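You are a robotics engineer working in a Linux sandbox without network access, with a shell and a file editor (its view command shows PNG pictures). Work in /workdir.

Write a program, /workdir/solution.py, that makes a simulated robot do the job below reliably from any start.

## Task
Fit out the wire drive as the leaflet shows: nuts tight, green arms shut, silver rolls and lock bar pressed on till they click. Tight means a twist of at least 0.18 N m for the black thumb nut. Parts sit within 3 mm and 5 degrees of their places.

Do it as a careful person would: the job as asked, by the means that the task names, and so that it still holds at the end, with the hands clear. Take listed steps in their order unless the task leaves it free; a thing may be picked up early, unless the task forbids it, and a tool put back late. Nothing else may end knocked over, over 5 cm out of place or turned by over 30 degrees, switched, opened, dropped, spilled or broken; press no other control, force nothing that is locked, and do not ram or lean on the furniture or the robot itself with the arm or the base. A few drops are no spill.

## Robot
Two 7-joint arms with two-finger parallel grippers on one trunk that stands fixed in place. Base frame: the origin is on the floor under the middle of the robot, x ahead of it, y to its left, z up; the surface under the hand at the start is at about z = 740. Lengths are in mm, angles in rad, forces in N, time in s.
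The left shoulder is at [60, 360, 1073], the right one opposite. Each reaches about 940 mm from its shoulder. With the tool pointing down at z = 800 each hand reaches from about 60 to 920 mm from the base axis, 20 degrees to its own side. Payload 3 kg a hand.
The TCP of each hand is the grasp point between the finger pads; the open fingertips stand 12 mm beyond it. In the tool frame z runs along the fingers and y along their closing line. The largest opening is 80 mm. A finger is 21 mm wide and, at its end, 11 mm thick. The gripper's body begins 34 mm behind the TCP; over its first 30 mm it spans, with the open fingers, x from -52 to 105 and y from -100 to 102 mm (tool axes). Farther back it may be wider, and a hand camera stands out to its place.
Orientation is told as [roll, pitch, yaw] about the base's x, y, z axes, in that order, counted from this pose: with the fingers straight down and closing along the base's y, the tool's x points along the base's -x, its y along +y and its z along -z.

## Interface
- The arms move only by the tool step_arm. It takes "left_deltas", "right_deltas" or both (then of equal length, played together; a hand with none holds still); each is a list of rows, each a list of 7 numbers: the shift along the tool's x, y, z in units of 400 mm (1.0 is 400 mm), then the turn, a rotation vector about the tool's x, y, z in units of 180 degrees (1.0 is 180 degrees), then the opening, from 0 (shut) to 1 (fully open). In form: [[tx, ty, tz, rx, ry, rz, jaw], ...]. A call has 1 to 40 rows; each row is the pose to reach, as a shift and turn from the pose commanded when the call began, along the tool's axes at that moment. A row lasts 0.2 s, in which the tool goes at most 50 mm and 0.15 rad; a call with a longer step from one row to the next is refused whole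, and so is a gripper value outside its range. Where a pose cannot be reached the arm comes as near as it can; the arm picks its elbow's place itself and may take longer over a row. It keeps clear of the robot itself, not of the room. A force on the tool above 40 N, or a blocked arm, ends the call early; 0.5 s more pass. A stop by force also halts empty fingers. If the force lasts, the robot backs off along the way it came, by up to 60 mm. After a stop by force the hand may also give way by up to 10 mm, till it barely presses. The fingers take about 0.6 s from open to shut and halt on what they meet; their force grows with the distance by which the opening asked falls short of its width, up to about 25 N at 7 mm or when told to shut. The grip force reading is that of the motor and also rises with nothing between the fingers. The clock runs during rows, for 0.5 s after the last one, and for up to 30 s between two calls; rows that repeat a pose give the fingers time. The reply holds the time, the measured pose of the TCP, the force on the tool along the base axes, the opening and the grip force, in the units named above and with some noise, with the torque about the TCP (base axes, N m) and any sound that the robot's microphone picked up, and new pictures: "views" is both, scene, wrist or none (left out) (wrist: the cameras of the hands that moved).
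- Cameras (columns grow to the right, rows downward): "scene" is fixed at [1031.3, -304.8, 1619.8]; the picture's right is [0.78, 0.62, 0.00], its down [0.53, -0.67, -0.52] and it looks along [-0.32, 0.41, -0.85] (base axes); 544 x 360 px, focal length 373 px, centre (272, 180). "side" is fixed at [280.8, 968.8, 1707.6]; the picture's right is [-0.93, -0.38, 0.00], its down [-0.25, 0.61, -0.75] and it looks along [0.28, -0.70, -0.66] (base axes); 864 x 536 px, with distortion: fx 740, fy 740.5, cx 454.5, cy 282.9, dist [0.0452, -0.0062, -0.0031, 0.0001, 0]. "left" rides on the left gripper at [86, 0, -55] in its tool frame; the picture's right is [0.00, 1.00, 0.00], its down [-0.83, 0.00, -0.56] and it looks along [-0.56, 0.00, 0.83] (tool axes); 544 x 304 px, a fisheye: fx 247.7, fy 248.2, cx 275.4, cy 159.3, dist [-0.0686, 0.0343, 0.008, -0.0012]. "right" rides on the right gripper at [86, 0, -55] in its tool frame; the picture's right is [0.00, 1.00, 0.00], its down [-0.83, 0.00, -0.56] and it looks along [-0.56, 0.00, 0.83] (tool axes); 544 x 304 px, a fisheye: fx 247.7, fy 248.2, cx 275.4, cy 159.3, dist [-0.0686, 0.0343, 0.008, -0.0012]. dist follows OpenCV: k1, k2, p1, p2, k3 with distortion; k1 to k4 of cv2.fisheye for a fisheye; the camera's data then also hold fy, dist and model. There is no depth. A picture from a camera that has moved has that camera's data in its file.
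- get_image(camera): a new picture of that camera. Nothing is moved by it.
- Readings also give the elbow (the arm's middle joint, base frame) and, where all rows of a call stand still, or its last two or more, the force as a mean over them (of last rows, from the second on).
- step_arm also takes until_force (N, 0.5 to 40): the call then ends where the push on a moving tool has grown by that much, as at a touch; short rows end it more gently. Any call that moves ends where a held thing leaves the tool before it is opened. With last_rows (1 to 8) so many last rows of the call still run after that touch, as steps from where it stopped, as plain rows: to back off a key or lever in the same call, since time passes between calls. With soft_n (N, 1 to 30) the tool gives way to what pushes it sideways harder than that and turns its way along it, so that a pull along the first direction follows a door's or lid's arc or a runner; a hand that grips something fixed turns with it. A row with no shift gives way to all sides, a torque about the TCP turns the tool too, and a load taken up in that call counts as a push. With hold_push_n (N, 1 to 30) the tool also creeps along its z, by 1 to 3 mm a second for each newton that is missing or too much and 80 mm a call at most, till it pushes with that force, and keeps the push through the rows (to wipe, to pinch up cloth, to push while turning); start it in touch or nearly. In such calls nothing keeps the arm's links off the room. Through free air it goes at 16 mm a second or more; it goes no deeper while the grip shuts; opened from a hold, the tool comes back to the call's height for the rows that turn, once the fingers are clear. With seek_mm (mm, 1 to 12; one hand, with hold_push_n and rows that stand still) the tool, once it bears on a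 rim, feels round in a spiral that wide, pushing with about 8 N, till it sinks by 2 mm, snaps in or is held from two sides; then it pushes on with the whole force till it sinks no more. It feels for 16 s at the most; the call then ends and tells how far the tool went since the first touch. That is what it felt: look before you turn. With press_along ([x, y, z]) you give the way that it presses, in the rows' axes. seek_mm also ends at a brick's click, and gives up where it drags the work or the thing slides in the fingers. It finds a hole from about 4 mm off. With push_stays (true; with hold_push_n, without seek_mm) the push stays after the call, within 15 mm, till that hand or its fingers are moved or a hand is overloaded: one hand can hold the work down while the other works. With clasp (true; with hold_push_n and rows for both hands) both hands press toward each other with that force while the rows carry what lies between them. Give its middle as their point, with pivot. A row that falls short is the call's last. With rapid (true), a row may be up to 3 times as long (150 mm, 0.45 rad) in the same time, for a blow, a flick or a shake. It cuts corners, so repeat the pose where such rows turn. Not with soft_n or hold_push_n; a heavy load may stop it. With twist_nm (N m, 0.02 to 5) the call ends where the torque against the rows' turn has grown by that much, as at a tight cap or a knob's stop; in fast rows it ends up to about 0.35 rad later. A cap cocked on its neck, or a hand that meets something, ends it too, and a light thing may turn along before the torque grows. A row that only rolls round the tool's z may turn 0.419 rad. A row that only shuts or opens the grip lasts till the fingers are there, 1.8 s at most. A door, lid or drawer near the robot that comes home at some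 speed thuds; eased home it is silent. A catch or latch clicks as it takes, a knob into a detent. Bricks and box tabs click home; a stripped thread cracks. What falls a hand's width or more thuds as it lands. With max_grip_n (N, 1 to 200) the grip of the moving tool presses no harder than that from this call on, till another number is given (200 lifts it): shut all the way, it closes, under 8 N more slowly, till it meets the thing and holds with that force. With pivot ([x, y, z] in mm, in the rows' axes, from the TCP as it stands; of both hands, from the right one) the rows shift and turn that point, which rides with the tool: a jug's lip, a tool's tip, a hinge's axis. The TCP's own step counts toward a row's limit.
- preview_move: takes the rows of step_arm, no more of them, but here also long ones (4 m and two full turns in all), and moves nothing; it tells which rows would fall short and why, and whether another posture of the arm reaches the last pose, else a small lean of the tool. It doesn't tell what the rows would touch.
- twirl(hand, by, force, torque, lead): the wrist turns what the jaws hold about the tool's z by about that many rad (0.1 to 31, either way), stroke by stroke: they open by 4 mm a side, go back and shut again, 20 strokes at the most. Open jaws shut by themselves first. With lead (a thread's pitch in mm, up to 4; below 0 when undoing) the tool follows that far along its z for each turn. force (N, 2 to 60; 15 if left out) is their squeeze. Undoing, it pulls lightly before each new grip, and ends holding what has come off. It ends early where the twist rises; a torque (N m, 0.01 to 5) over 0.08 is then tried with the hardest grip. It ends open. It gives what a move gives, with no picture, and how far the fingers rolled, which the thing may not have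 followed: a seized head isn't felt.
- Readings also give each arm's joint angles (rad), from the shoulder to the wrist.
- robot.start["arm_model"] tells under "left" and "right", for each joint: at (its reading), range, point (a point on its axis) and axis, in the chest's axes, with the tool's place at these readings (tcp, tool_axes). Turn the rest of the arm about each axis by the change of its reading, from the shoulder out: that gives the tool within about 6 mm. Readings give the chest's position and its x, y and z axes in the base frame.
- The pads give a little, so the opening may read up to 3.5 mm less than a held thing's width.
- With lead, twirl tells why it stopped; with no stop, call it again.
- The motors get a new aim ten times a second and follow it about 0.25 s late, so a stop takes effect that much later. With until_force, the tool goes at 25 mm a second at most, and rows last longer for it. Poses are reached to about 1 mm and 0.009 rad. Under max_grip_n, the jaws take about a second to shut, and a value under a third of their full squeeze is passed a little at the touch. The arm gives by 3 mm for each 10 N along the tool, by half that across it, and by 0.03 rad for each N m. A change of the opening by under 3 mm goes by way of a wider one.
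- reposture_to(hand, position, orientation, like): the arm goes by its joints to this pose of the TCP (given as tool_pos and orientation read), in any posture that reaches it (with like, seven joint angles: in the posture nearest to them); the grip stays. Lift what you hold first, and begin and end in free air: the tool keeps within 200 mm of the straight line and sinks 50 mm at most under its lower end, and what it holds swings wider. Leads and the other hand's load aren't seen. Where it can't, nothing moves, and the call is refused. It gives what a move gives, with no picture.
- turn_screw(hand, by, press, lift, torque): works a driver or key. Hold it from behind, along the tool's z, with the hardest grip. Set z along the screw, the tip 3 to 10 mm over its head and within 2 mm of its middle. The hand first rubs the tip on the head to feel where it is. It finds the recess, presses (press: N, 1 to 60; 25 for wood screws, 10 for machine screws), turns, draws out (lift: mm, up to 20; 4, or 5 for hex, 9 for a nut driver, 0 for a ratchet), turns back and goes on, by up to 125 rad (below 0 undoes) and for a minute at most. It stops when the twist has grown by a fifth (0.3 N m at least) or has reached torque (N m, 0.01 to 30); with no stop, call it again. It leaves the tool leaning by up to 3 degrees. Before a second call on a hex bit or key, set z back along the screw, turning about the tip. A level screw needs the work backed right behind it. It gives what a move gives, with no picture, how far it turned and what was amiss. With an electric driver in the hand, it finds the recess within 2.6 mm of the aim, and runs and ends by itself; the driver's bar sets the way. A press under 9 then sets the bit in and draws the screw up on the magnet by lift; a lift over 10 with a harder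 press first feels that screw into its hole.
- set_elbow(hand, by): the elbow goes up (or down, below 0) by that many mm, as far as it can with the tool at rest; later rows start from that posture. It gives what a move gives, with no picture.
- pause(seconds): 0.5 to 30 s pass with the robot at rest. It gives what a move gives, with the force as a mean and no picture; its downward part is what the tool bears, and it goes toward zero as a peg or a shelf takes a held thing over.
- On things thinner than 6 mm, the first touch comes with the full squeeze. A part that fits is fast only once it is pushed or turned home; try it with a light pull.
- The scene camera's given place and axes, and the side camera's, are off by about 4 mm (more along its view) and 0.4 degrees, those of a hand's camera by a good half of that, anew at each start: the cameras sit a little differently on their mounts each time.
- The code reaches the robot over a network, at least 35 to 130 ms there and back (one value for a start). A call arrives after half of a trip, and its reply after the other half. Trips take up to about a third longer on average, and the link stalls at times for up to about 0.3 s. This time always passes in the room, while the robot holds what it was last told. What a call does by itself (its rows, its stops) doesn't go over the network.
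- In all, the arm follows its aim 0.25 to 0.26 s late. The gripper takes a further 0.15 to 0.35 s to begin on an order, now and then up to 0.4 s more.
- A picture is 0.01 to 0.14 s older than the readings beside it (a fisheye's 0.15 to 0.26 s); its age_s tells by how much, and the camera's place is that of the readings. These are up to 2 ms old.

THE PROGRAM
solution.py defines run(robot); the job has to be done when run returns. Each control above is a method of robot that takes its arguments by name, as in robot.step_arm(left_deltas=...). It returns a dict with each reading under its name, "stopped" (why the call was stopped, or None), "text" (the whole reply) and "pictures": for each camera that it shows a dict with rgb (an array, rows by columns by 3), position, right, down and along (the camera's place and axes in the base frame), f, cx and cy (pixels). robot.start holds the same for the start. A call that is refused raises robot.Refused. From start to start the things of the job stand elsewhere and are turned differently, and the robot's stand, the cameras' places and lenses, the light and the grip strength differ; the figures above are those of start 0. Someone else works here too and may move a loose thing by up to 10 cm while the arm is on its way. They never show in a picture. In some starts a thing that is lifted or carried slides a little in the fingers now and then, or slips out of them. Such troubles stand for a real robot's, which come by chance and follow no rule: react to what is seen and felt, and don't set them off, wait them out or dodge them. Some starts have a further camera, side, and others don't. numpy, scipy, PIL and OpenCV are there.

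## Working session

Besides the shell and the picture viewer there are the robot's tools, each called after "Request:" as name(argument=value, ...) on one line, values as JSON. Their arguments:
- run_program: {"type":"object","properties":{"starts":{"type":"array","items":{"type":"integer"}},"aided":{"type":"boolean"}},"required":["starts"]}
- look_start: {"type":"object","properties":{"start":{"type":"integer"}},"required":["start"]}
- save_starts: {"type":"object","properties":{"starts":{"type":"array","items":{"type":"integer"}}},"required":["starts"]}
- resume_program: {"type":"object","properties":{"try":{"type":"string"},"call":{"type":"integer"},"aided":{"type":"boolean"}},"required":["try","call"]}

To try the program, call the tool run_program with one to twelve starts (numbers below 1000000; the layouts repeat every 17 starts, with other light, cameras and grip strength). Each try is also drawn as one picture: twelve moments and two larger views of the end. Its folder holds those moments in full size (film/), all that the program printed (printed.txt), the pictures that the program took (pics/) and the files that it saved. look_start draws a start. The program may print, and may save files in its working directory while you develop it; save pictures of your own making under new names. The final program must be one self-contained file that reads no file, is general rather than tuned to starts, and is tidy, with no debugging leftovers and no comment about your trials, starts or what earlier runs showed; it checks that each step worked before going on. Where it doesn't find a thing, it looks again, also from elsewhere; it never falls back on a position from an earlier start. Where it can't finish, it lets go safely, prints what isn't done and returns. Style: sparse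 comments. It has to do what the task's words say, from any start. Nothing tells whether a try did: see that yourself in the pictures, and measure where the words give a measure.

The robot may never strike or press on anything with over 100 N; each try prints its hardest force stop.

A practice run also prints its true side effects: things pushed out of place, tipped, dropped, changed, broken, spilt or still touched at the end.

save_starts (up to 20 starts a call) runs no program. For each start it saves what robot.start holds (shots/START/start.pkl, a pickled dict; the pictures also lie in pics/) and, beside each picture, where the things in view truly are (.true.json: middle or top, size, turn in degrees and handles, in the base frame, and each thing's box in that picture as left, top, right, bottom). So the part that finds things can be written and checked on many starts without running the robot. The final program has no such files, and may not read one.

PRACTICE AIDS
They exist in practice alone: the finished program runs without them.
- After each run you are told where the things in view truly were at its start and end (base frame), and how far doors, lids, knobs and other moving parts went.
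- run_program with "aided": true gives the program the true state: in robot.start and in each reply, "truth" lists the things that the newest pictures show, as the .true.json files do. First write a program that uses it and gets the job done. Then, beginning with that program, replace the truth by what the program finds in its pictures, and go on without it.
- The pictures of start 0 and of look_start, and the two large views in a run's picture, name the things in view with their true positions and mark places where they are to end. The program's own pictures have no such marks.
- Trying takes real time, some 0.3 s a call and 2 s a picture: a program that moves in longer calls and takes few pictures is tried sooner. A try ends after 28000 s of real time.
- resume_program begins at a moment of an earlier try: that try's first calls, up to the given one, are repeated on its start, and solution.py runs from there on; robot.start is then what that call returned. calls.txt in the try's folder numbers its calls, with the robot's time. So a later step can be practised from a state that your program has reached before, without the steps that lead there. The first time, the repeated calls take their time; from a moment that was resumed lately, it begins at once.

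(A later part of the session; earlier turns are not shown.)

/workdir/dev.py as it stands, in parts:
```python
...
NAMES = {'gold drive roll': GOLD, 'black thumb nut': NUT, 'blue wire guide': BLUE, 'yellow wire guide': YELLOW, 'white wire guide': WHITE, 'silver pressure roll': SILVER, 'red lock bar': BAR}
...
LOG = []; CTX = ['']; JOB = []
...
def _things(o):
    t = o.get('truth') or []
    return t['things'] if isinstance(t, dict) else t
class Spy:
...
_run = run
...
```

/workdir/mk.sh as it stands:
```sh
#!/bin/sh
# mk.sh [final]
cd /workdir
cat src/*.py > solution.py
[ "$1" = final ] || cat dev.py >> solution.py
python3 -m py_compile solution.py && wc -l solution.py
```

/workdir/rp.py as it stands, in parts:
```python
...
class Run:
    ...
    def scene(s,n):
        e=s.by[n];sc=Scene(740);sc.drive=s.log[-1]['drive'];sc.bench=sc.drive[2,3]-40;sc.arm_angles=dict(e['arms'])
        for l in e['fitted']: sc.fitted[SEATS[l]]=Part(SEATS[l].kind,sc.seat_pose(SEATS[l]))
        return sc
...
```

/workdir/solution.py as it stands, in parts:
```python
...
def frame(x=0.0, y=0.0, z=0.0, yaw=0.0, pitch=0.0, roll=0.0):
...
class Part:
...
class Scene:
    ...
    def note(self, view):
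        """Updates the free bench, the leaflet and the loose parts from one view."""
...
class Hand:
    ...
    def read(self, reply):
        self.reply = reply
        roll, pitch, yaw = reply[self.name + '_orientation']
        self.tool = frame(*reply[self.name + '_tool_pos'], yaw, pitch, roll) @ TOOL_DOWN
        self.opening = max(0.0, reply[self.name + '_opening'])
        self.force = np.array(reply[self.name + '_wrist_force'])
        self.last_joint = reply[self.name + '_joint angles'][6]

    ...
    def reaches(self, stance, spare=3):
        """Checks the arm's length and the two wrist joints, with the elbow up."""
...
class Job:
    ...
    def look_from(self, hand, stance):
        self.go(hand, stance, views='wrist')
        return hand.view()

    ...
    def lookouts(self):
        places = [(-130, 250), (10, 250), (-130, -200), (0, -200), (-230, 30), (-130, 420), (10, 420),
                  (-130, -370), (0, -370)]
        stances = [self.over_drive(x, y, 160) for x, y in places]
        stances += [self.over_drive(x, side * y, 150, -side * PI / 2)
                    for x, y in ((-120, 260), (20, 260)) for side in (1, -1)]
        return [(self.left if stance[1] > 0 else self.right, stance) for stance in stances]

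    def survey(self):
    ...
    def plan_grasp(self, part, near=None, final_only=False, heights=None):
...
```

```bash
cd /workdir && cat src/e_job.py dev.py rp.py
```

```text
# ---------------------------------------------------------------- planning grasps

@dataclass(eq=False)
class Grasp:
    hand: Hand
    stance: np.ndarray
    opening: float
    width: float
    final: bool
    cost: float


def tip_depth(pitch):
    return 12 * np.cos(pitch) + 10.5 * abs(np.sin(pitch))


def grasp_options(part, bench):
    """Yields (stance, opening, width, awkwardness); 0 is a grasp that the part can be fitted with."""
    kind = part.kind
    long, wide, _ = kind.size
    if kind.round:
        jaws = [(yaw, wide, 0, 0) for yaw in np.arange(0, PI, PI / 18)]
    else:
        yaw = heading(part.pose[:3, 0])
        jaws = [(yaw + skew, wide, skew, 0) for skew in (0, -0.25, 0.25, -0.5, 0.5, -0.75, 0.75)]
        if long < 50:
            jaws = jaws[:3] + [(yaw + PI / 2 + skew, long, skew, 0.1) for skew in (0, -0.2, 0.2)]
    shifts = (0, -18, 18) if long > 50 else (0,)
    pitches = (0, -0.1, 0.1, -0.2, 0.2, -0.35, 0.35, -0.5, 0.5, 0.65, 0.8)
    for (yaw, width, skew, extra), shift, pitch in itertools.product(jaws, shifts, pitches):
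        centre = apply(part.pose, (shift, 0, 0))
        z = max(centre[2] + kind.grip_height, bench + tip_depth(pitch) + 2.5)
        opening = (width + 21 * abs(np.sin(skew))) / np.cos(skew) + 14
        awkward = abs(pitch) + 1.5 * abs(skew) + abs(shift) / 60 + extra
        for half_turns in range(-2, 3):
            yield np.r_[centre[:2], z, yaw + half_turns * PI, pitch], opening, width, awkward


# ---------------------------------------------------------------- the job

class Job:
    HOVER = 65

    def __init__(self, robot):
        self.robot = robot
        self.left, self.right = Hand(robot, 'left'), Hand(robot, 'right')
        self.scene = Scene(bench=740.0)
        self.failed_grasps = []
        self.todo = []

    # ---- looking

    def over_drive(self, x, y, z, yaw=0.0, pitch=0.0):
        drive = self.scene.drive
        return np.r_[apply(drive, (x, y, z)), heading(drive[:3, 0]) + yaw, pitch]

    def go(self, hand, stance, **options):
        """Travels to the stance, with the other hand out of the way."""
        other = self.right if hand is self.left else self.left
        if length(other.stance[:2] - stance[:2]) < 480:
            self.park(other)
        return hand.travel(stance, self.scene.heights(), **options)

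    def park(self, hand):
        stance = np.r_[430, hand.side * 520, self.scene.bench + 260, 0, 0]
        if length(hand.stance - stance) > 10:
            hand.travel(stance, self.scene.heights())

    def look_from(self, hand, stance):
        self.go(hand, stance, views='wrist')
        return hand.view()

    def find_drive(self):
        scene, left = self.scene, self.left
        z = scene.bench + 270
        self.right.move(np.r_[430, -520, z, 0, 0])
        for x, y in ((640, 80), (560, 330), (560, -120), (480, 80), (700, 330)):
            left.move(np.r_[x, y, z, 0, 0], views='wrist')
            view = left.view()
            if scene.spot_drive(view) and scene.fit_drive([view], (6, 4, 2), place=True) > 0.5:
                break
            scene.drive = left.camera.bench_tint = None
        else:
            raise GiveUp('the drive was not found')
        scene.note(view)
        stances = [(-10, 0, 115, 1.2, 0), (-50, 0, 130, 0, -0.35), (-80, 0, 110, 0, 0.35),
                   (-20, 30, 105, -PI / 2, 0), (-40, 10, 120, -2.7, -0.2)]
        views = [view] + [self.look_from(left, self.over_drive(*stance)) for stance in stances]
        if scene.fit_drive(views, (8, 5, 3, 2, 2), place=True, mount=True) < 0.6:
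            raise GiveUp('the drive could not be measured')
        scene.loose, scene.paper_edge = [], scene.paper_edge[:0]
        for view in views:
            scene.note(view)

    def lookouts(self):
        places = [(-130, 250), (10, 250), (-130, -200), (0, -200), (-230, 30), (-130, 420), (10, 420),
                  (-130, -370), (0, -370)]
        stances = [self.over_drive(x, y, 160) for x, y in places]
        stances += [self.over_drive(x, side * y, 150, -side * PI / 2)
                    for x, y in ((-120, 260), (20, 260)) for side in (1, -1)]
        return [(self.left if stance[1] > 0 else self.right, stance) for stance in stances]

    def survey(self):
        self.find_drive()
        for hand, stance in self.lookouts()[:2]:
            self.scene.note(self.look_from(hand, stance))
        view = self.look_from(self.right, self.over_drive(-70, -40, 130, 0.6))
        self.scene.fit_drive([view], (10, 6, 3, 2), mount=True)
        for hand, stance in self.lookouts()[2:4]:
            self.scene.note(self.look_from(hand, stance))

    def search(self, kind):
        for hand, stance in self.lookouts():
            if hand.reaches(stance):
                found = self.scene.note(self.look_from(hand, stance))
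                if any(part.kind is kind for part in found):
                    return
        raise GiveUp(f'no {kind.name} was found')

    # ---- fetching

    def plan_grasp(self, part, near=None, final_only=False, heights=None):
        heights = heights or self.scene.heights(without=part)
        options = []
        for stance, opening, width, awkward in grasp_options(part, self.scene.bench):
            for hand in (self.left, self.right):
                final = hand is self.left and awkward == 0
                twist = hand.side * (stance[3] - heading(stance[:3] - hand.shoulder))
                if not -3.5 < twist < 1.9 or final_only and not final:
                    continue
                cost = awkward + (0 if final else 1) + 0.03 * abs(stance[3] + hand.side * 0.8)
                if near and hand is near.hand:
                    cost -= 0.3 * (length(stance[3:] - near.stance[3:]) < 0.15)
                options.append(Grasp(hand, stance, opening, width, final, cost))
        best = None
        for grasp in sorted(options, key=lambda grasp: grasp.cost):
            if best and grasp.cost >= best.cost:
                break
            if not grasp.hand.reaches(grasp.stance) or any(
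                    grasp.hand is failed.hand and length(grasp.stance[:2] - failed.stance[:2]) < 8
                    and length(grasp.stance[3:] - failed.stance[3:]) < 0.3 for failed in self.failed_grasps):
                continue
            for spare, wide, extra in ((0, True, 0), (0, False, 0.2), (6, False, 0.5)):
                if clearance(heights, grasp.stance, grasp.opening - spare, wide=wide) > 1:
                    grasp.opening -= spare
                    grasp.cost += extra
                    best = grasp if not best or grasp.cost < best.cost else best
                    break
        return best

    def best_grasp(self, kind, near=None):
        plans = [(part, self.plan_grasp(part, near)) for part in self.scene.loose if part.kind is kind]
        plans = [(part, grasp) for part, grasp in plans if grasp]
        if near:
            return min(plans, default=None,
                       key=lambda plan: plan[1].cost + length(plan[0].centre - near.stance[:3]) / 200)
        return min(plans, default=None, key=lambda plan: plan[1].cost - plan[0].score)

    def fetch(self, kind):
        """Ends with a part of this kind held squarely in the upright left hand."""
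        hovered = None
        for _ in range(14):
            plan = self.best_grasp(kind, hovered)
            if plan is None:
                self.search(kind)
                hovered = None
                continue
            part, grasp = plan
            hand = grasp.hand
            if not (hovered and hand is hovered.hand and length(grasp.stance[:2] - hovered.stance[:2]) < 20
                    and length(grasp.stance[3:] - hovered.stance[3:]) < 0.4):
                hand.jaw = grasp.opening
                self.scene.loose.remove(part)
                self.scene.loose.append(part)
                found = self.scene.note(self.look_from(hand, grasp.stance + [0, 0, self.HOVER, 0, 0]))
                if part in self.scene.loose:
                    self.scene.loose.remove(part)
                hovered = grasp if any(new.kind is kind for new in found) else None
                continue
            hovered = None
            if self.pick(part, grasp):
                if grasp.final:
                    return
                self.bring_closer(hand)
        raise GiveUp(f'the {kind.name} could not be picked up')

    def pick(self, part, grasp):
        hand = grasp.hand
        hand.jaw = grasp.opening
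        above = grasp.stance + [0, 0, min(26, part.kind.size[2] + 2), 0, 0]
        down = (hand.move(np.r_[above[:2], hand.stance[2], above[3:]], above)
                and hand.move(grasp.stance, step=4, until_force=6))
        if down:
            hand.set_jaw(0, views='wrist')
        if not down or not -4 < hand.opening - grasp.width < 4:
            self.failed_grasps.append(grasp)
            hand.set_jaw(grasp.opening)
            hand.rise(self.HOVER)
            return False
        self.scene.loose.remove(part)
        held = inverse(hand.tool) @ part.pose
        held[1, 3] = 0
        if not part.kind.round:
            skew = wrap(heading(part.pose[:3, 0]) - grasp.stance[3], PI / 2)
            held = inverse(hand.tool) @ nudge(hand.tool[:3, 3], (0, 0, -skew)) @ frame(*-hand.tool[:3, 3]) @ part.pose
            held[1, 3] = 0
        hand.load = Part(part.kind, held)
        hand.grasp = grasp
        return True

    def holding(self, hand):
        if hand.load and hand.opening < hand.grasp.width - 5:
            hand.load = None
        return hand.load is not None

    def free_spot(self, hand):
        """A stance that sets the load down where the left hand can take it, or else nearer."""
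        scene, grasp = self.scene, hand.grasp
        heights = scene.heights()
        bare = ndimage.binary_closing(scene.free, iterations=3) & (heights[0] < scene.bench + 1)
        room = ndimage.distance_transform_edt(bare) * CELL
        spots = MAP_POINTS[::6, ::6][room[::6, ::6] > hand.load.kind.size[0] / 2 + 22]
        beyond = np.maximum(length(spots - self.left.shoulder[:2]) - 765, 0)
        costs = length(spots - grasp.stance[:2]) + 4 * beyond - np.minimum(map_value(room, spots), 70)
        fallback = None
        for spot in spots[np.argsort(costs)][:250]:
            for turn in (0, -0.4, 0.4, -0.8, 0.8):
                stance = np.r_[spot, grasp.stance[2:]] + [0, 0, 0, turn, 0]
                if not hand.reaches(stance) or clearance(heights, stance, grasp.opening, wide=True) < 1:
                    continue
                placed = Part(hand.load.kind, tool_frame(stance) @ hand.load.pose)
                if self.plan_grasp(placed, final_only=True, heights=heights):
                    return stance
                fallback = stance if fallback is None else fallback
                break
        if fallback is None:
            raise GiveUp(f'there is no room to set the {hand.load.kind.name} down')
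        return fallback

    def bring_closer(self, hand):
        stance = self.free_spot(hand)
        self.go(hand, stance + [0, 0, 7, 0, 0])
        if self.holding(hand):
            hand.move(stance - [0, 0, 3, 0, 0], step=2, until_force=3)
            self.scene.loose.append(Part(hand.load.kind, hand.tool @ hand.load.pose))
        self.release(hand)

    def release(self, hand, gap=10):
        hand.load = None
        hand.set_jaw(hand.opening + gap)
        hand.rise(40)

    # ---- fitting

    def seating_stance(self, seat, yaw):
        """The stance that brings the load to its place."""
        offset = apply(tool_frame((0, 0, 0, yaw, 0)), self.left.load.centre)
        return np.r_[self.scene.seat_pose(seat)[:3, 3] - offset, yaw, 0]

    def seating_yaw(self, seat):
        hand, heights = self.left, self.scene.heights()
        along = heading(self.scene.seat_pose(seat)[:3, 0])
        yaws = along + np.arange(-2 * PI, PI, PI / 12 if seat.kind.round else PI)

        def merit(yaw):
            stance, opening = self.seating_stance(seat, yaw), hand.opening + 8
            room = sum(min(clearance(heights, stance, opening, wide=wide), 2) for wide in (False, True))
            return 100 * hand.reaches(stance) + room - 0.1 * abs(yaw - hand.stance[3])

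        return max(yaws, key=merit)

    def insert(self, seat):
        """Brings the load home; tells whether it got there."""
        hand = self.left
        yaw = self.seating_yaw(seat)
        home = self.seating_stance(seat, yaw)
        self.go(hand, home + [0, 0, seat.lead_in + 6, 0, 0], views='wrist')
        if not self.holding(hand):
            return False
        home[2] += 6 * (seat.kind is NUT)
        hand.move(home - [0, 0, 2, 0, 0], step=2.5, until_force=4)
        clicked = hand.heard('snap')
        if hand.tool[2, 3] > home[2] + 2:
            hand.stay(4, hold_push_n=4)
            clicked |= hand.heard('snap')
        if hand.tool[2, 3] > home[2] + 2:
            hand.stay(2, hold_push_n=max(8, seat.push), seek_mm=4)
            clicked |= hand.heard('snap')
        hand.stay(4, hold_push_n=seat.push)
        clicked |= hand.heard('snap')
        print(seat.label, 'depth', hand.tool[:3, 3] - home[:3], clicked)
        return hand.tool[2, 3] < home[2] + 2 and (clicked or not seat.clicks)

    def tighten(self):
        hand = self.left
        for _ in range(6):
            hand.read(self.robot.twirl(hand=hand.name, by=31, force=15, torque=0.27, lead=1.0))
            hand.aim, hand.jaw = hand.tool, min(80.0, hand.opening)
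            if 'torque asked' in (hand.reply['stopped'] or ''):
                return True
            hand.move(hand.stance * [1, 1, 1, 1, 0])
        return False

    def fit(self, seat):
        hand = self.left
        for _ in range(4):
            self.fetch(seat.kind)
            if self.insert(seat) and (seat.kind is not NUT or self.tighten()):
                self.release(hand, 8)
                self.scene.fitted[seat] = Part(seat.kind, self.scene.seat_pose(seat))
                hand.view()
                return
            if self.holding(hand):
                hand.rise(seat.lead_in + 8)
                self.bring_closer(hand)
        raise GiveUp(f'the {seat.label} would not go on')

    def pusher(self, side, angle, yaw, pitch):
        """The stance at which the shut fingertips touch the back of an arm's roll pin."""
        pin = ROLL_PIN * [1, side]
        behind = pin + side * np.array([-pin[1], pin[0]]) * 15.5 / length(pin)
        point = apply(self.scene.drive @ arm_frame(side, angle), (*behind, 23))
        return np.r_[point, yaw, pitch]

    def shut_arm(self, side):
        hand, scene = self.left, self.scene
        yaw = heading(scene.drive[:3, 0]) - 0.3
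        for _ in range(3):
            angle = scene.arm_angles[side]
            pitch = next((pitch for pitch in (0, -0.1, -0.17, -0.25)
                          if hand.reaches(self.pusher(side, angle + 0.1, yaw, pitch))), -0.3)
            start = self.pusher(side, angle + 0.1, yaw, pitch)
            hand.jaw = 0
            self.go(hand, start + [0, 0, 26, 0, 0])
            if hand.move(start, step=5, until_force=6):
                arc = [self.pusher(side, at, yaw, pitch) for at in np.arange(angle + 0.1, 0.06, -0.06)]
                arc += [self.pusher(side, at, yaw, pitch) for at in np.arange(0.06, -0.09, -0.015)]
                hand.play(arc, until_force=6)
                hand.move(self.pusher(side, 0.07, yaw, pitch), step=3)
                scene.arm_angles[side] = 0.0
            hand.rise(40)
            hand.jaw = 80
            scene.fit_drive([self.look_from(hand, self.over_drive(-10, side * 30, 100, -PI / 2))], (6, 3, 2))
            print('arms', scene.arm_angles)
            if abs(scene.arm_angles[side]) < 0.025:
                return
        raise GiveUp('an arm would not shut')

    def do(self):
        self.survey()
        for seat in GOLD_SEATS + NUT_SEATS + GUIDE_SEATS:
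            self.fit(seat)
        for side in ARMS:
            self.shut_arm(side)
        for seat in SILVER_SEATS + [BAR_SEAT]:
            self.fit(seat)
        self.look_from(self.left, self.over_drive(-40, 0, 130))
        self.park(self.left)


def run(robot):
    job = Job(robot)
    try:
        job.do()
    except GiveUp as reason:
        print('Not finished:', reason)


# ======== development harness ========
import pickle, time, traceback
np.set_printoptions(precision=1, suppress=True, linewidth=220)
NAMES = {'gold drive roll': GOLD, 'black thumb nut': NUT, 'blue wire guide': BLUE, 'yellow wire guide': YELLOW, 'white wire guide': WHITE, 'silver pressure roll': SILVER, 'red lock bar': BAR}
_SKIP = ('time_s', 'left_', 'right_', 'chest', 'left joints', 'right joints', 'stops so far', 'stopped in')
LOG = []; CTX = ['']; JOB = []
import inspect, copy
def _where():
    return '>'.join(f.function for f in inspect.stack()[::-1] if f.function not in ('run', '_run', 'do', 'play', '_where', 'call', 'wrapped', '<module>', '<listcomp>') and f.filename == __file__)
def _things(o):
    t = o.get('truth') or []
    return t['things'] if isinstance(t, dict) else t
class Spy:
    def __init__(s, r): s.r = r; s.start = r.start; s.Refused = r.Refused; s.n = 0
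    def __getattr__(s, name):
        def call(**kw):
            o = getattr(s.r, name)(**kw); s.n += 1
            h = 'right' if 'right_deltas' in kw or kw.get('hand') == 'right' else 'left'
            w = _where()
            opt = {k: v for k, v in kw.items() if 'deltas' not in k and k != 'hand'}
            if h + '_tool_pos' in o:
                print(f"#{s.n} {o['time_s']:.0f} {h[0]} {w} {opt or ''} p{o[h+'_tool_pos']} o{o[h+'_orientation']} j{o[h+'_opening']} F{o[h+'_wrist_force']}", (o['stopped'] or '')[:110], [l[:150] for l in o['text'].split('\n') if not l.startswith(_SKIP)] or '')
            if o.get('pictures') and h in o['pictures']:
                job = JOB[0]; hand = getattr(job, h); r, p, y = o[h + '_orientation']
                tool = frame(*o[h + '_tool_pos'], y, p, r) @ TOOL_DOWN
                sc = job.scene
                LOG.append(dict(n=s.n, where=w, hand=h, pic=o['pictures'][h], tool=tool, opening=o[h + '_opening'], truth=_things(o), mount=hand.camera.mount, tint=hand.camera.bench_tint,
                                load=hand.load and (hand.load.kind.name, hand.load.pose), drive=sc.drive, arms=dict(sc.arm_angles), fitted=[q.label for q in sc.fitted], ctx=CTX[0]))
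                if hand.load:
                    est = (tool @ hand.load.pose)[:3, 3]
                    for t in _things(o):
                        if NAMES.get(t['name']) is hand.load.kind and length(est - t['centre']) < 25:
                            d = tool[:3, :3].T @ (t['centre'] - est)
                            print('   HELD', t['name'], 'off(tool)', d, 'tilt', t['tilt'], 'SLID' if length(d) > 2.2 or t['tilt'] > 2 + abs(np.degrees(p - hand.grasp.stance[4])) else '')
            if JOB and getattr(JOB[0], h).load and o.get('stopped') and 'force' not in o['stopped'] and 'twist' not in o['stopped'] and 'sank' not in o['stopped'] and name == 'step_arm':
                print('   EVENT', o['stopped'], [(t['name'], t['centre'], t.get('yaw'), t.get('tilt')) for t in _things(s.r.get_image(camera='scene')) if NAMES.get(t['name']) is getattr(JOB[0], h).load.kind])
            return o
        return call
def _wrap(cls, name, after):
    f = getattr(cls, name)
    def wrapped(self, *a, **k):
        r = f(self, *a, **k); after(self, r, *a); return r
    setattr(cls, name, wrapped)
def _noted(sc, found, view):
    T = [t for e in LOG if np.allclose(e['tool'], view.tool) for t in e['truth']]
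    out = []
    for p in found:
        c = [t for t in T if NAMES.get(t['name']) is p.kind and length(p.centre - t['centre']) < 15]
        out.append(f"{p.kind.name.split()[0]} {p.centre[:2]} s{p.score:.2f}" + ((f" e{p.centre[:2] - c[0]['centre'][:2]}" + ('' if p.kind.round else f" {np.degrees(wrap(heading(p.pose[:3,0])-np.radians(c[0]['yaw']),PI)):.0f}d")) if c else ' ?' if T else ''))
    print('   SAW', ' | '.join(out))
_wrap(Scene, 'note', _noted)
_wrap(Scene, 'fit_drive', lambda sc, r, views, *a: print('   DRIVE', np.round(sc.drive[:3, 3], 2).tolist(), round(heading(sc.drive[:3, 0]), 4), {k: round(float(np.degrees(v)), 1) for k, v in sc.arm_angles.items()}, 'share %.2f' % r, 'mount', np.round(views[0].camera.mount[:3, 3], 2).tolist()))
_fit = Job.fit
def fit(self, seat):
    CTX[0] = seat.label; print('== FIT', seat.label); return _fit(self, seat)
Job.fit = fit
_init = Job.__init__
def _ji(self, robot): _init(self, robot); JOB.append(self)
Job.__init__ = _ji
_run = run
def run(robot):
    t0 = time.time()
    try: _run(Spy(robot))
    except Exception: traceback.print_exc(file=__import__('sys').stdout)
    pickle.dump(LOG, open('log.pkl', 'wb'))
    print('cpu', round(time.process_time()), 'wall', round(time.time() - t0), 'pics', len(LOG))
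    for _ in range(40): print('.')
import sys,pickle,json,glob,time
exec(''.join(open(f).read() for f in sorted(glob.glob('/workdir/src/*.py'))))
np.set_printoptions(precision=2,suppress=True,linewidth=200)
NAMES={'gold drive roll':GOLD,'black thumb nut':NUT,'blue wire guide':BLUE,'yellow wire guide':YELLOW,'white wire guide':WHITE,'silver pressure roll':SILVER,'red lock bar':BAR}
KN={k.name:k for k in KINDS}
SEATS={s.label:s for s in GOLD_SEATS+NUT_SEATS+GUIDE_SEATS+SILVER_SEATS+[BAR_SEAT]}
def rundir(r): return glob.glob(f'/workdir/runs/{int(r):03d}_*')[0]
class Run:
    def __init__(s,r):
        s.dir=rundir(r);s.log=pickle.load(open(s.dir+'/log.pkl','rb'));s.by={e['n']:e for e in s.log};s.cam={}
        for e in s.log:
            if e['hand'] not in s.cam: s.cam[e['hand']]=Camera(e['pic'],e['tool'])
            if e['tint'] is not None: s.cam[e['hand']].bench_tint=e['tint']
            s.cam[e['hand']].mount=e['mount']
    def view(s,n):
        e=s.by[n];return View(s.cam[e['hand']],e['pic']['rgb'],e['tool'],e['opening'])
    def scene(s,n):
        e=s.by[n];sc=Scene(740);sc.drive=s.log[-1]['drive'];sc.bench=sc.drive[2,3]-40;sc.arm_angles=dict(e['arms'])
        for l in e['fitted']: sc.fitted[SEATS[l]]=Part(SEATS[l].kind,sc.seat_pose(SEATS[l]))
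        return sc
def masks_img(view):
    m=view.colours();im=np.zeros(view.image.shape,np.uint8)
    for k,c in dict(bench=(90,130,170),red=(255,0,0),blue=(0,0,255),green=(0,200,0),yellow=(255,255,0),pale=(255,255,255),dark=(110,40,110)).items(): im[m[k]]=c
    return im
def overlay(view,bodies,z=3,gamma=.75,others=()):
    im=cv2.resize((255*(view.image/255)**gamma).astype(np.uint8),None,fx=z,fy=z,interpolation=cv2.INTER_CUBIC)
    for shapes,pose in bodies:
        for sh in shapes:
            if not sh.edges: continue
            P=apply(pose,sh.edge_points(apply(inverse(pose),view.eye),1.5)[:,:3])
            if not len(P): continue
            for u in (view.project(P[~hidden(P,view.eye,list(bodies)+list(others))])+.5)*z-.5: cv2.circle(im,tuple(int(a*16) for a in u),10,(255,0,255),-1,cv2.LINE_AA,4)
    return im
def crop(im,uv,h,z=1):
    u,v=(np.array(uv)*z).astype(int);h=h*z;im=cv2.copyMakeBorder(im,2*h,2*h,2*h,2*h,0);u=np.clip(u,-h,im.shape[1]-3*h);v=np.clip(v,-h,im.shape[0]-3*h)
    return im[v+h:v+3*h,u+h:u+3*h].copy()
def label(im,t): cv2.putText(im,str(t),(2,13),0,.45,(0,255,0),1);return im
def sheet(ims,cols,name='a'):
    ims=list(ims);ims+=[ims[0]*0]*(-len(ims)%cols)
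    cv2.imwrite(f'/workdir/v/{name}.png',np.ascontiguousarray(np.vstack([np.hstack(ims[i:i+cols]) for i in range(0,len(ims),cols)])[...,::-1]))
```

View /workdir/start0/pics/000_side.png

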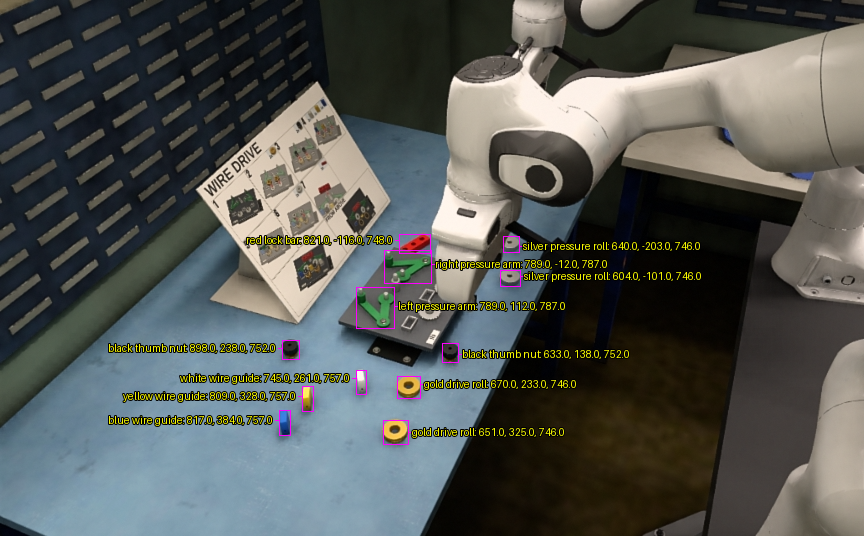

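```bash
cd /workdir && ls runs; d=$(ls -d runs/015*); ls $d | head -20; cat $d/printed.txt | cut -c1-230 | head -150
```

```text
002_start0
003_start0
004_start0
005_start0
006_start0
007_start10
008_start10
009_start0
010_start0
011_start0
012_start3
015_start0
calls.txt
film
film.png
log.pkl
pics
printed.txt
solution.py
#1 3 r survey>find_drive>move  p[429.1, -519.6, 1008.8] o[0.0, 0.0, 0.0] j80.0 F[-0.3, 0.3, 0.3]  
#2 6 l survey>find_drive>move {'views': 'wrist'} p[641.6, 78.7, 1009.3] o[0.0, 0.0, 0.0] j80.0 F[0.3, -0.2, -0.5]  
   DRIVE [760.63, 45.93, 775.95] -0.0045 {1: 44.8, -1: 45.0} share 0.87 mount [85.8, -1.0, -53.8]
   SAW yellow [535.  -20.8] s0.67 ? | gold [651.9 320.8] s0.93 e[ 0.9 -4.2] | gold [670.5 228.5] s0.94 e[ 0.5 -4.5] | thumb [633.8 134.1] s0.83 e[ 0.8 -3.9] | silver [ 604.1 -104.6] s0.94 e[ 0.1 -3.6] | white [745.6 256.6] s0.87 e
#3 12 l survey>find_drive>look_from>go>travel>move {'views': 'wrist'} p[750.2, 46.3, 891.5] o[0.005, 0.002, 1.194] j80.0 F[0.6, 0.1, 0.3]  
#4 15 l survey>find_drive>look_from>go>travel>move {'views': 'wrist'} p[710.2, 47.0, 906.0] o[-0.002, -0.353, -0.003] j80.0 F[-0.1, -0.8, 0.1]  
#5 18 l survey>find_drive>look_from>go>travel>move {'views': 'wrist'} p[680.3, 46.2, 885.9] o[0.0, 0.342, -0.004] j80.0 F[-0.7, 0.0, -0.4]  
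#6 22 l survey>find_drive>look_from>go>travel>move {'views': 'wrist'} p[740.8, 75.8, 880.6] o[-0.004, -0.002, -1.571] j80.0 F[-0.3, 0.6, -1.1]  
#7 25 l survey>find_drive>look_from>go>travel>move {'views': 'wrist'} p[720.7, 56.1, 895.7] o[0.0, -0.203, -2.707] j80.0 F[0.1, -0.1, -1.0]  
   DRIVE [760.35, 50.19, 781.34] 0.0032 {1: 44.9, -1: 45.0} share 0.85 mount [87.34, 0.89, -58.67]
   SAW yellow [535.2 -45.4] s0.62 ? | gold [649.7 324.5] s0.93 e[-1.3 -0.5] | gold [669.  232.2] s0.94 e[-1.  -0.8] | thumb [632.8 137.3] s0.82 e[-0.2 -0.7] | silver [ 604.8 -101.1] s0.93 e[ 0.8 -0.1] | white [744.1 260.9] s0.85 e
   SAW thumb [633.1 137.1] s0.79 e[ 0.1 -0.9] | white [744.2 261.3] s0.84 e[-0.8  0.3] -2d
   SAW gold [669.1 233.1] s0.95 e[-0.9  0.1] | yellow [809.3 330.3] s0.93 e[0.3 2.3] -8d | white [744.5 262.5] s0.84 e[-0.5  1.5] -2d | lock [ 822.2 -115.2] s0.93 e[1.2 0.8] 1d
   SAW gold [650.4 324.7] s0.92 e[-0.6 -0.3] | gold [669.6 232.3] s0.95 e[-0.4 -0.7] | yellow [810.  329.3] s0.91 e[1.  1.3] 13d | silver [ 605.4 -100.3] s0.93 e[1.4 0.7] | silver [ 641.3 -201.5] s0.89 e[1.3 1.5] | white [744.9 26
   SAW thumb [633.1 136.9] s0.80 e[ 0.1 -1.1]
   SAW gold [669.  232.2] s0.95 e[-1.  -0.8] | silver [ 605.3 -100.7] s0.85 e[1.3 0.3] | silver [ 641.4 -202.9] s0.83 e[1.4 0.1] | lock [ 817.3 -125.7] s0.73 e[-3.7 -9.7] 1d
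#8 40 l survey>look_from>go>travel>move {'views': 'wrist'} p[629.1, 299.8, 941.0] o[0.002, -0.002, -0.002] j80.0 F[0.3, 0.0, 0.5]  
   SAW gold [650.4 324.8] s0.95 e[-0.6 -0.2] | gold [669.6 232.5] s0.95 e[-0.4 -0.5] | yellow [809.9 327.7] s0.89 e[ 0.9 -0.3] -9d | thumb [633.5 137.7] s0.76 e[ 0.5 -0.3] | blue [818.7 384.1] s0.70 e[1.7 0.1] 31d | white [744.5 2
#9 43 l survey>look_from>go>travel>move {'views': 'wrist'} p[769.2, 300.3, 940.6] o[-0.003, 0.0, 0.007] j80.0 F[0.2, 0.3, 0.0]  
   SAW yellow [810.1 328. ] s0.87 e[ 1.1 -0. ] -5d | blue [817.3 384.4] s0.91 e[0.3 0.4] -0d | white [676.8 241. ] s0.64 ? | white [745.1 260.8] s0.91 e[ 0.1 -0.2] 1d
#10 47 l survey>look_from>go>park>travel>move  p[429.7, 520.5, 1002.7] o[0.003, 0.0, 0.005] j80.0 F[0.8, 0.2, 0.6]  
#11 51 r survey>look_from>go>travel>move {'views': 'wrist'} p[689.8, 9.9, 911.3] o[0.0, -0.002, 0.604] j80.0 F[-0.5, -0.3, 1.1]  
   DRIVE [760.35, 50.19, 781.34] 0.0032 {1: 45.1, -1: 45.2} share 0.87 mount [88.77, -0.85, -61.13]
#12 54 r survey>look_from>go>travel>move {'views': 'wrist'} p[631.8, -151.2, 941.8] o[-0.002, 0.0, 0.007] j80.0 F[0.2, 0.4, 0.4]  
   SAW yellow [ 534.2 -229.3] s0.62 ? | yellow [ 534.1 -194.1] s0.75 ? | yellow [ 534.  -165.8] s0.70 ? | silver [ 603.3 -101.4] s0.94 e[-0.7 -0.4] | silver [ 639.4 -203.4] s0.92 e[-0.6 -0.4] | lock [ 818.8 -115.7] s0.92 e[-2.2  0
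#13 58 r survey>look_from>go>travel>move {'views': 'wrist'} p[761.6, -150.0, 941.7] o[0.002, 0.0, 0.0] j80.0 F[0.2, 0.3, 0.0]  
   SAW lock [ 820.1 -115.6] s0.95 e[-0.9  0.4] 0d
== FIT left gold roll
#14 62 l fit>fit>fetch>look_from>go>travel>move {'views': 'wrist'} p[650.7, 324.4, 821.3] o[0.002, 0.0, -0.869] j54.1 F[0.7, -1.2, -0.4]  
   SAW gold [650.7 324.9] s0.97 e[-0.3 -0.1] | yellow [812.  327.3] s0.93 e[ 3.  -0.7] 4d | blue [818.6 384.3] s0.93 e[1.6 0.3] 5d
#15 64 l fit>fit>fetch>pick>move  p[651.2, 324.9, 770.3] o[0.002, 0.0, -0.878] j54.1 F[-1.1, 0.3, -0.8]  
#16 65 l fit>fit>fetch>pick>move {'until_force': 6} p[650.8, 325.7, 755.9] o[0.002, 0.0, -0.878] j54.1 F[1.0, -0.6, -0.2]  
#17 67 l fit>fit>fetch>pick>set_jaw>stay {'views': 'wrist'} p[650.8, 325.6, 755.8] o[0.0, 0.0, -0.872] j38.5 F[-0.1, -0.1, -0.9]  
#18 71 r fit>fit>insert>go>park>travel>move  p[430.5, -520.9, 1002.2] o[0.002, -0.002, 0.0] j80.0 F[-0.4, 0.3, -0.5]  
#19 74 l fit>fit>insert>go>travel>move {'views': 'wrist'} p[694.4, 86.1, 834.1] o[0.002, -0.001, -1.304] j38.5 F[-0.3, 0.1, -0.1]  
   HELD gold drive roll off(tool) [ 0.5 -0.4  1.6] tilt 0 
#20 78 l fit>fit>insert>move {'until_force': 4} p[694.5, 86.1, 801.8] o[0.002, 0.0, -1.304] j38.5 F[-0.1, 0.2, 0.1] stopped in row 14 (left hand): the force on the tool changed by as much as was asked; the commanded pose now l 
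#21 80 l fit>fit>insert>stay {'hold_push_n': 6} p[694.7, 86.1, 801.8] o[0.002, 0.0, -1.304] j38.5 F[-1.6, 1.1, 4.5]  
left gold roll depth [ 0.1 -0.3 -0.2] False
#22 82 l fit>fit>release>set_jaw>stay  p[694.6, 86.2, 799.5] o[-0.007, -0.004, -1.304] j46.3 F[0.0, -0.1, 0.7]  
#23 83 l fit>fit>release>rise>move  p[694.9, 86.0, 840.2] o[-0.005, 0.002, -1.305] j46.3 F[0.4, 1.0, 0.8]  
#24 84 l fit>fit>view>stay {'views': 'wrist'} p[694.9, 86.2, 840.2] o[-0.005, 0.002, -1.304] j46.3 F[-0.7, -0.8, 0.5]  
== FIT right gold roll
#25 88 l fit>fit>fetch>search>look_from>go>travel>move {'views': 'wrist'} p[629.6, 299.1, 939.9] o[0.004, 0.002, -0.002] j46.3 F[0.6, -0.8, -0.2]  
   SAW gold [669.8 232.7] s0.95 e[-0.2 -0.3] | yellow [811.4 327.7] s0.78 e[ 2.4 -0.3] 22d | thumb [633.6 138.1] s0.73 e[0.6 0.1] | white [744.5 261.1] s0.88 e[-0.5  0.1] 1d
#26 91 l fit>fit>fetch>look_from>go>travel>move {'views': 'wrist'} p[669.5, 234.0, 819.5] o[-0.003, 0.003, -0.869] j54.4 F[-0.9, 0.2, 0.2]  
   SAW gold [669.5 232.9] s0.98 e[-0.5 -0.1] | yellow [809.8 328.6] s0.89 e[0.8 0.6] -5d | thumb [633.4 137.9] s0.76 e[ 0.4 -0.1] | blue [816.9 384.8] s0.88 e[-0.1  0.8] -5d | white [744.7 261.3] s0.84 e[-0.3  0.3] 1d
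#27 94 l fit>fit>fetch>pick>move  p[669.3, 233.7, 768.7] o[0.002, -0.004, -0.876] j54.4 F[-0.3, 0.2, 0.9]  
#28 95 l fit>fit>fetch>pick>move {'until_force': 6} p[669.9, 232.2, 755.7] o[0.002, -0.004, -0.876] j54.4 F[0.6, -0.9, -0.2]  
#29 97 l fit>fit>fetch>pick>set_jaw>stay {'views': 'wrist'} p[670.0, 232.3, 755.6] o[0.002, -0.004, -0.878] j38.6 F[0.3, 0.4, -0.5]  
#30 101 l fit>fit>insert>go>travel>move {'views': 'wrist'} p[694.6, 13.0, 834.5] o[-0.005, 0.0, -1.561] j38.6 F[-0.9, 0.4, 0.4]  
   HELD gold drive roll off(tool) [ 0.3 -0.5  1.2] tilt 0 
#31 104 l fit>fit>insert>move {'until_force': 4} p[695.2, 13.1, 810.2] o[-0.004, 0.0, -1.569] j38.6 F[-0.8, 0.5, 0.0] stopped in row 12 (left hand): the force on the tool changed by as much as was asked; the commanded pose now l 
#32 105 l fit>fit>insert>stay {'hold_push_n': 4} p[695.2, 13.2, 805.1] o[0.004, 0.0, -1.571] j38.6 F[-5.7, 1.8, 0.0]  
#33 115 l fit>fit>insert>stay {'hold_push_n': 8, 'seek_mm': 4} p[694.0, 13.7, 801.5] o[0.012, -0.007, -1.58] j38.6 F[1.4, -1.1, 0.4] stopped in row 2 (left hand): it sank and bears again, or is held from two sides; the commanded p
#34 116 l fit>fit>insert>stay {'hold_push_n': 6} p[694.3, 13.6, 801.3] o[0.003, -0.005, -1.579] j38.6 F[1.3, -0.2, 4.4]  
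right gold roll depth [-0.7  0.4 -0.5] False
#35 118 l fit>fit>release>set_jaw>stay  p[693.6, 14.1, 798.2] o[-0.002, -0.01, -1.579] j46.6 F[0.6, 0.6, -0.1]  
#36 119 l fit>fit>release>rise>move  p[694.1, 14.0, 838.1] o[-0.002, -0.01, -1.579] j46.6 F[0.0, 0.1, 0.0]  
#37 120 l fit>fit>view>stay {'views': 'wrist'} p[694.3, 14.1, 838.1] o[-0.002, -0.01, -1.579] j46.6 F[0.3, 0.2, 0.7]  
== FIT left thumb nut
#38 124 l fit>fit>fetch>look_from>go>travel>move {'views': 'wrist'} p[633.0, 137.7, 826.8] o[0.002, -0.197, -0.005] j41.5 F[-1.5, 0.3, 0.9]  
   SAW thumb [632.8 137.8] s0.66 e[-0.2 -0.2]
#39 126 l fit>fit>fetch>pick>move  p[633.0, 138.3, 787.9] o[0.001, -0.198, 0.004] j41.5 F[-0.5, -0.2, -0.4]  
#40 128 l fit>fit>fetch>pick>move {'until_force': 6} p[632.8, 137.8, 762.2] o[0.001, -0.198, 0.004] j41.5 F[-0.4, -0.6, -0.3]  
#41 130 l fit>fit>fetch>pick>set_jaw>stay {'views': 'wrist'} p[632.8, 137.9, 762.2] o[0.001, -0.198, 0.004] j26.9 F[0.4, 0.1, -0.1]  
#42 132 l fit>fit>fetch>bring_closer>go>travel>move  p[610.0, 134.4, 768.5] o[0.0, -0.197, -0.004] j26.9 F[-0.8, -0.3, 0.0]  
#43 133 l fit>fit>fetch>bring_closer>move {'until_force': 3} p[609.7, 134.6, 762.1] o[0.0, -0.197, -0.004] j26.9 F[-0.5, -0.1, 0.1] stopped in row 5 (left hand): the force on the tool changed by as much as was asked; the commanded
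#44 135 l fit>fit>fetch>bring_closer>release>set_jaw>stay  p[610.2, 134.5, 762.2] o[0.005, -0.204, -0.005] j36.9 F[-0.4, 0.4, 0.7]  
#45 136 l fit>fit>fetch>bring_closer>release>rise>move  p[609.9, 136.8, 802.3] o[-0.001, -0.203, -0.003] j36.9 F[0.2, 0.0, -0.1]  
#46 139 l fit>fit>fetch>look_from>go>travel>move {'views': 'wrist'} p[609.3, 134.1, 826.8] o[0.003, -0.005, -0.873] j41.8 F[0.3, 0.5, -0.7]  
   SAW thumb [610.1 134.8] s0.77 e[ 0.1 -0.2] | white [746.6 262.1] s0.65 e[1.6 1.1] -34d
#47 141 l fit>fit>fetch>pick>move  p[609.8, 134.1, 788.1] o[0.002, -0.003, -0.873] j41.8 F[0.5, -0.3, -0.4]  
#48 143 l fit>fit>fetch>pick>move {'until_force': 6} p[610.1, 134.3, 761.1] o[0.002, -0.002, -0.871] j41.8 F[-0.2, -0.2, 1.2]  
#49 145 l fit>fit>fetch>pick>set_jaw>stay {'views': 'wrist'} p[610.1, 134.4, 761.0] o[0.002, -0.002, -0.871] j26.8 F[-0.8, -0.3, 0.5]  
#50 148 l fit>fit>insert>go>travel>move {'views': 'wrist'} p[695.0, 86.7, 840.0] o[0.002, 0.003, -0.786] j26.8 F[0.3, 0.3, -0.7]  
   HELD black thumb nut off(tool) [-0.2  0.2  1.3] tilt 0 
#51 150 l fit>fit>insert>move {'until_force': 4} p[694.8, 85.7, 825.2] o[0.002, 0.004, -0.777] j26.8 F[-1.0, -0.5, 0.2] stopped in row 7 (left hand): the force on the tool changed by as much as was asked; the commanded pose now li
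#52 151 l fit>fit>insert>stay {'hold_push_n': 4} p[694.8, 85.7, 825.2] o[0.002, 0.004, -0.777] j26.8 F[-2.1, -0.3, 4.2]  
left thumb nut depth [-0.2 -0.   0. ] False
#53 216 l fit>fit>tighten {'by': 31, 'force': 15, 'torque': 0.27, 'lead': 1.0} p[694.3, 86.1, 822.5] o[-0.012, -0.004, 2.009] j42.1 F[-0.5, 0.3, 0.1]  ['fingers rolled: 19.199', 'strokes: 7']
#54 217 l fit>fit>tighten>move  p[694.2, 86.0, 822.9] o[0.004, 0.0, 2.009] j42.1 F[0.0, -0.2, 0.2]  
#55 279 l fit>fit>tighten {'by': 31, 'force': 15, 'torque': 0.27, 'lead': 1.0} p[694.5, 86.0, 821.6] o[-0.009, -0.007, 2.171] j42.3 F[-0.3, 0.9, 0.1]  ['fingers rolled: 15.533', 'strokes: 6']
#56 280 l fit>fit>tighten>move  p[694.6, 86.1, 821.7] o[-0.002, 0.002, 2.171] j42.3 F[-0.3, -0.5, 0.4]  
#57 322 l fit>fit>tighten {'by': 31, 'force': 15, 'torque': 0.27, 'lead': 1.0} p[694.9, 84.9, 821.3] o[0.0, -0.009, -1.159] j42.1 F[0.4, 0.0, 0.2] the twist at the wrist rose to the torque asked for ['fingers rolled: 3.211', 'stro
#58 324 l fit>fit>release>set_jaw>stay  p[694.9, 84.9, 821.3] o[0.0, -0.009, -1.159] j49.7 F[0.6, 0.4, -0.2]  
#59 325 l fit>fit>release>rise>move  p[695.4, 84.9, 861.1] o[0.0, -0.009, -1.159] j49.7 F[-0.9, -0.6, 0.3]  
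#60 326 l fit>fit>view>stay {'views': 'wrist'} p[695.3, 84.8, 861.0] o[0.0, -0.009, -1.159] j49.7 F[-0.6, -0.3, -0.6]  
== FIT right thumb nut
#61 329 l fit>fit>fetch>search>look_from>go>travel>move {'views': 'wrist'} p[629.4, 300.7, 941.1] o[0.004, 0.0, -0.002] j49.7 F[0.3, -0.2, 0.6]  
   SAW yellow [810.5 327.8] s0.80 e[ 1.5 -0.2] 19d | white [744.2 261.2] s0.85 e[-0.8  0.2] 1d
#62 332 l fit>fit>fetch>search>look_from>go>travel>move {'views': 'wrist'} p[770.5, 301.0, 940.8] o[-0.003, 0.0, -0.001] j49.7 F[0.2, -0.7, 0.6]  
   SAW yellow [809.6 327.9] s0.86 e[ 0.6 -0.1] -4d | blue [816.9 384.3] s0.91 e[-0.1  0.3] 0d | white [744.8 260.8] s0.90 e[-0.2 -0.2] 2d
#63 336 l fit>fit>fetch>search>look_from>go>park>travel>move  p[429.1, 519.8, 1002.2] o[-0.003, -0.002, -0.001] j49.7 F[-0.2, 0.1, 0.1]  
#64 339 r fit>fit>fetch>search>look_from>go>travel>move {'views': 'wrist'} p[631.2, -151.4, 942.6] o[0.002, -0.002, 0.0] j80.0 F[-0.3, 1.1, 0.0]  
   SAW yellow [ 534.4 -190.9] s0.72 ? | yellow [ 534.5 -165.2] s0.68 ? | silver [ 604.1 -100.8] s0.94 e[0.1 0.2] | silver [ 640.2 -203.1] s0.94 e[ 0.2 -0.1] | lock [ 820.8 -115.2] s0.93 e[-0.2  0.8] 0d
#65 342 r fit>fit>fetch>search>look_from>go>travel>move {'views': 'wrist'} p[761.4, -151.1, 942.9] o[0.002, 0.0, 0.0] j80.0 F[0.7, 0.4, 0.1]  
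   SAW lock [ 820.2 -115.5] s0.94 e[-0.8  0.5] 0d
#66 346 r fit>fit>fetch>search>look_from>go>park>travel>move  p[430.1, -520.5, 1001.8] o[0.002, -0.002, 0.0] j80.0 F[0.4, 0.2, 1.0]  
#67 350 l fit>fit>fetch>search>look_from>go>travel>move {'views': 'wrist'} p[531.1, 79.2, 941.6] o[0.0, 0.0, 0.0] j49.7 F[0.6, 0.9, 0.2]  
   SAW silver [ 604.6 -100.6] s0.90 e[0.6 0.4] | silver [ 640.7 -202.2] s0.88 e[0.7 0.8]
#68 354 l fit>fit>fetch>search>look_from>go>travel>move {'views': 'wrist'} p[628.7, 470.8, 940.5] o[0.0, 0.0, 0.0] j49.7 F[-0.2, -0.2, 0.4]  
   SAW yellow [534.3 493.2] s0.67 ? | yellow [811.1 327.3] s0.81 e[ 2.1 -0.7] 4d | white [745.4 261. ] s0.86 e[ 0.4 -0. ] 0d
#69 357 l fit>fit>fetch>search>look_from>go>travel>move {'views': 'wrist'} p[769.6, 471.0, 942.0] o[0.0, 0.0, 0.0] j49.7 F[0.5, -0.4, 0.1]  
   SAW yellow [810.4 327.2] s0.89 e[ 1.4 -0.8] 1d | blue [817.8 383.6] s0.88 e[ 0.8 -0.4] 1d | white [745.7 260.4] s0.77 e[ 0.7 -0.6] -0d
#70 361 r fit>fit>fetch>search>look_from>go>travel>move {'views': 'wrist'} p[632.0, -320.4, 940.7] o[0.0, 0.003, 0.007] j80.0 F[0.3, 0.7, 0.1]  
   SAW silver [ 603.8 -101. ] s0.92 e[-0.2  0. ] | silver [ 639.8 -203.4] s0.95 e[-0.2 -0.4]
#71 363 r fit>fit>fetch>search>look_from>go>travel>move {'views': 'wrist'} p[760.1, -320.8, 941.0] o[0.0, 0.003, 0.007] j80.0 F[-1.5, 0.1, 0.9]  
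   SAW white [ 645.6 -203.2] s0.72 ? | lock [ 819.9 -115.1] s0.84 e[-1.1  0.9] 0d
#72 368 l fit>fit>fetch>search>look_from>go>travel>move {'views': 'wrist'} p[640.5, 310.0, 931.8] o[0.004, 0.002, -1.56] j49.7 F[0.2, 0.5, 0.5]  
   SAW yellow [809.7 328.3] s0.90 e[0.7 0.3] 3d | blue [817.  384.7] s0.87 e[0.  0.7] 5d | white [744.9 261.3] s0.93 e[-0.1  0.3] 1d
#73 372 r fit>fit>fetch>search>look_from>go>travel>move {'views': 'wrist'} p[642.1, -209.2, 931.7] o[-0.005, 0.001, 1.571] j80.0 F[-0.5, -1.0, 0.5]  
   SAW silver [ 639.9 -203.7] s0.94 e[-0.1 -0.7] | silver [ 603.9 -101.4] s0.94 e[-0.1 -0.4] | lock [ 820.5 -115.7] s0.91 e[-0.5  0.3] -0d
#74 375 l fit>fit>fetch>search>look_from>go>travel>move {'views': 'wrist'} p[779.8, 309.1, 930.7] o[-0.001, 0.002, -1.569] j49.7 F[0.3, -0.5, 0.1]  
   SAW yellow [809.7 327.5] s0.95 e[ 0.7 -0.5] -1d | blue [817.3 383.9] s0.87 e[ 0.3 -0.1] -0d | white [745.1 261.1] s0.82 e[0.1 0.1] 0d
#75 377 r fit>fit>fetch>search>look_from>go>travel>move {'views': 'wrist'} p[781.2, -209.1, 930.6] o[0.002, 0.002, 1.578] j80.0 F[-0.4, 0.7, 0.3]  
   SAW silver [ 639.8 -204.1] s0.92 e[-0.2 -1.1] | silver [ 603.9 -102.2] s0.90 e[-0.1 -1.2] | lock [ 820.6 -116.1] s0.92 e[-0.4 -0.1] 1d
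Not finished: no thumb nut was found
cpu 33 wall 257 pics 39
.
.
.
.
.
.
.
.
.
.
.
.
.
.
.
.
.
.
.
.
.
.
.
.
.
.
.
.
.
.
.
```

```bash
cd /workdir && python3 - <<'E'
s=open('dev.py').read()
s=s.replace("LOG = []; CTX = ['']; JOB = []","""LOG = []; CTX = ['']; JOB = []; LINES = []
import builtins, io
def print(*a, **k):
    b = io.StringIO(); builtins.print(*a, file=b); LINES.append(b.getvalue())
    if str(a[0]).startswith(('Not ', 'Traceback', '!!')): builtins.print(*a)""")
s=s[:s.index("_run = run")]+'''_run = run
def run(robot):
    t0 = time.time()
    try: _run(Spy(robot))
    except Exception: print(traceback.format_exc()[-1500:]); builtins.print(traceback.format_exc()[-500:])
    pickle.dump(LOG, open('log.pkl', 'wb'))
    open('log.txt', 'w').write(''.join(LINES))
    builtins.print('cpu', round(time.process_time()), 'wall', round(time.time() - t0), 'pics', len(LOG))
'''
open('dev.py','w').write(s)
open('collect.py','w').write('''
def _collect(self):
    self.survey()
    T = {}
    for t in _things(self.robot.start) + [t for e in LOG for t in e['truth']]:
        if t['name'] in NAMES: T[tuple(np.round(t['centre']))] = t
    parts = [Part(NAMES[t['name']], frame(*t['centre'], np.radians(t.get('yaw') or 0))) for t in T.values()]
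    for hand, st in self.lookouts()[9:]:
        if hand.reaches(st): self.scene.note(self.look_from(hand, st))
    self.scene.loose = parts
    plans = [(p, self.plan_grasp(p)) for p in parts]
    for p, g in plans:
        if g is None: print('!! no grasp', p.kind.name, p.centre)
    for p, g in sorted([q for q in plans if q[1]], key=lambda q: q[1].hand.name):
        CTX[0] = 'hover ' + p.kind.name
        print('== HOVER', p.kind.name, p.centre, g.hand.name, g.stance, g.opening, round(g.cost, 2))
        g.hand.jaw = g.opening
        v = self.look_from(g.hand, g.stance + [0, 0, self.HOVER, 0, 0])
        self.scene.note(v); self.scene.loose = list(parts)
Job.do = _collect
''')
E
./mk.sh && cat collect.py >> solution.py && python3 -m py_compile solution.py
```

```text
1284 solution.py
```

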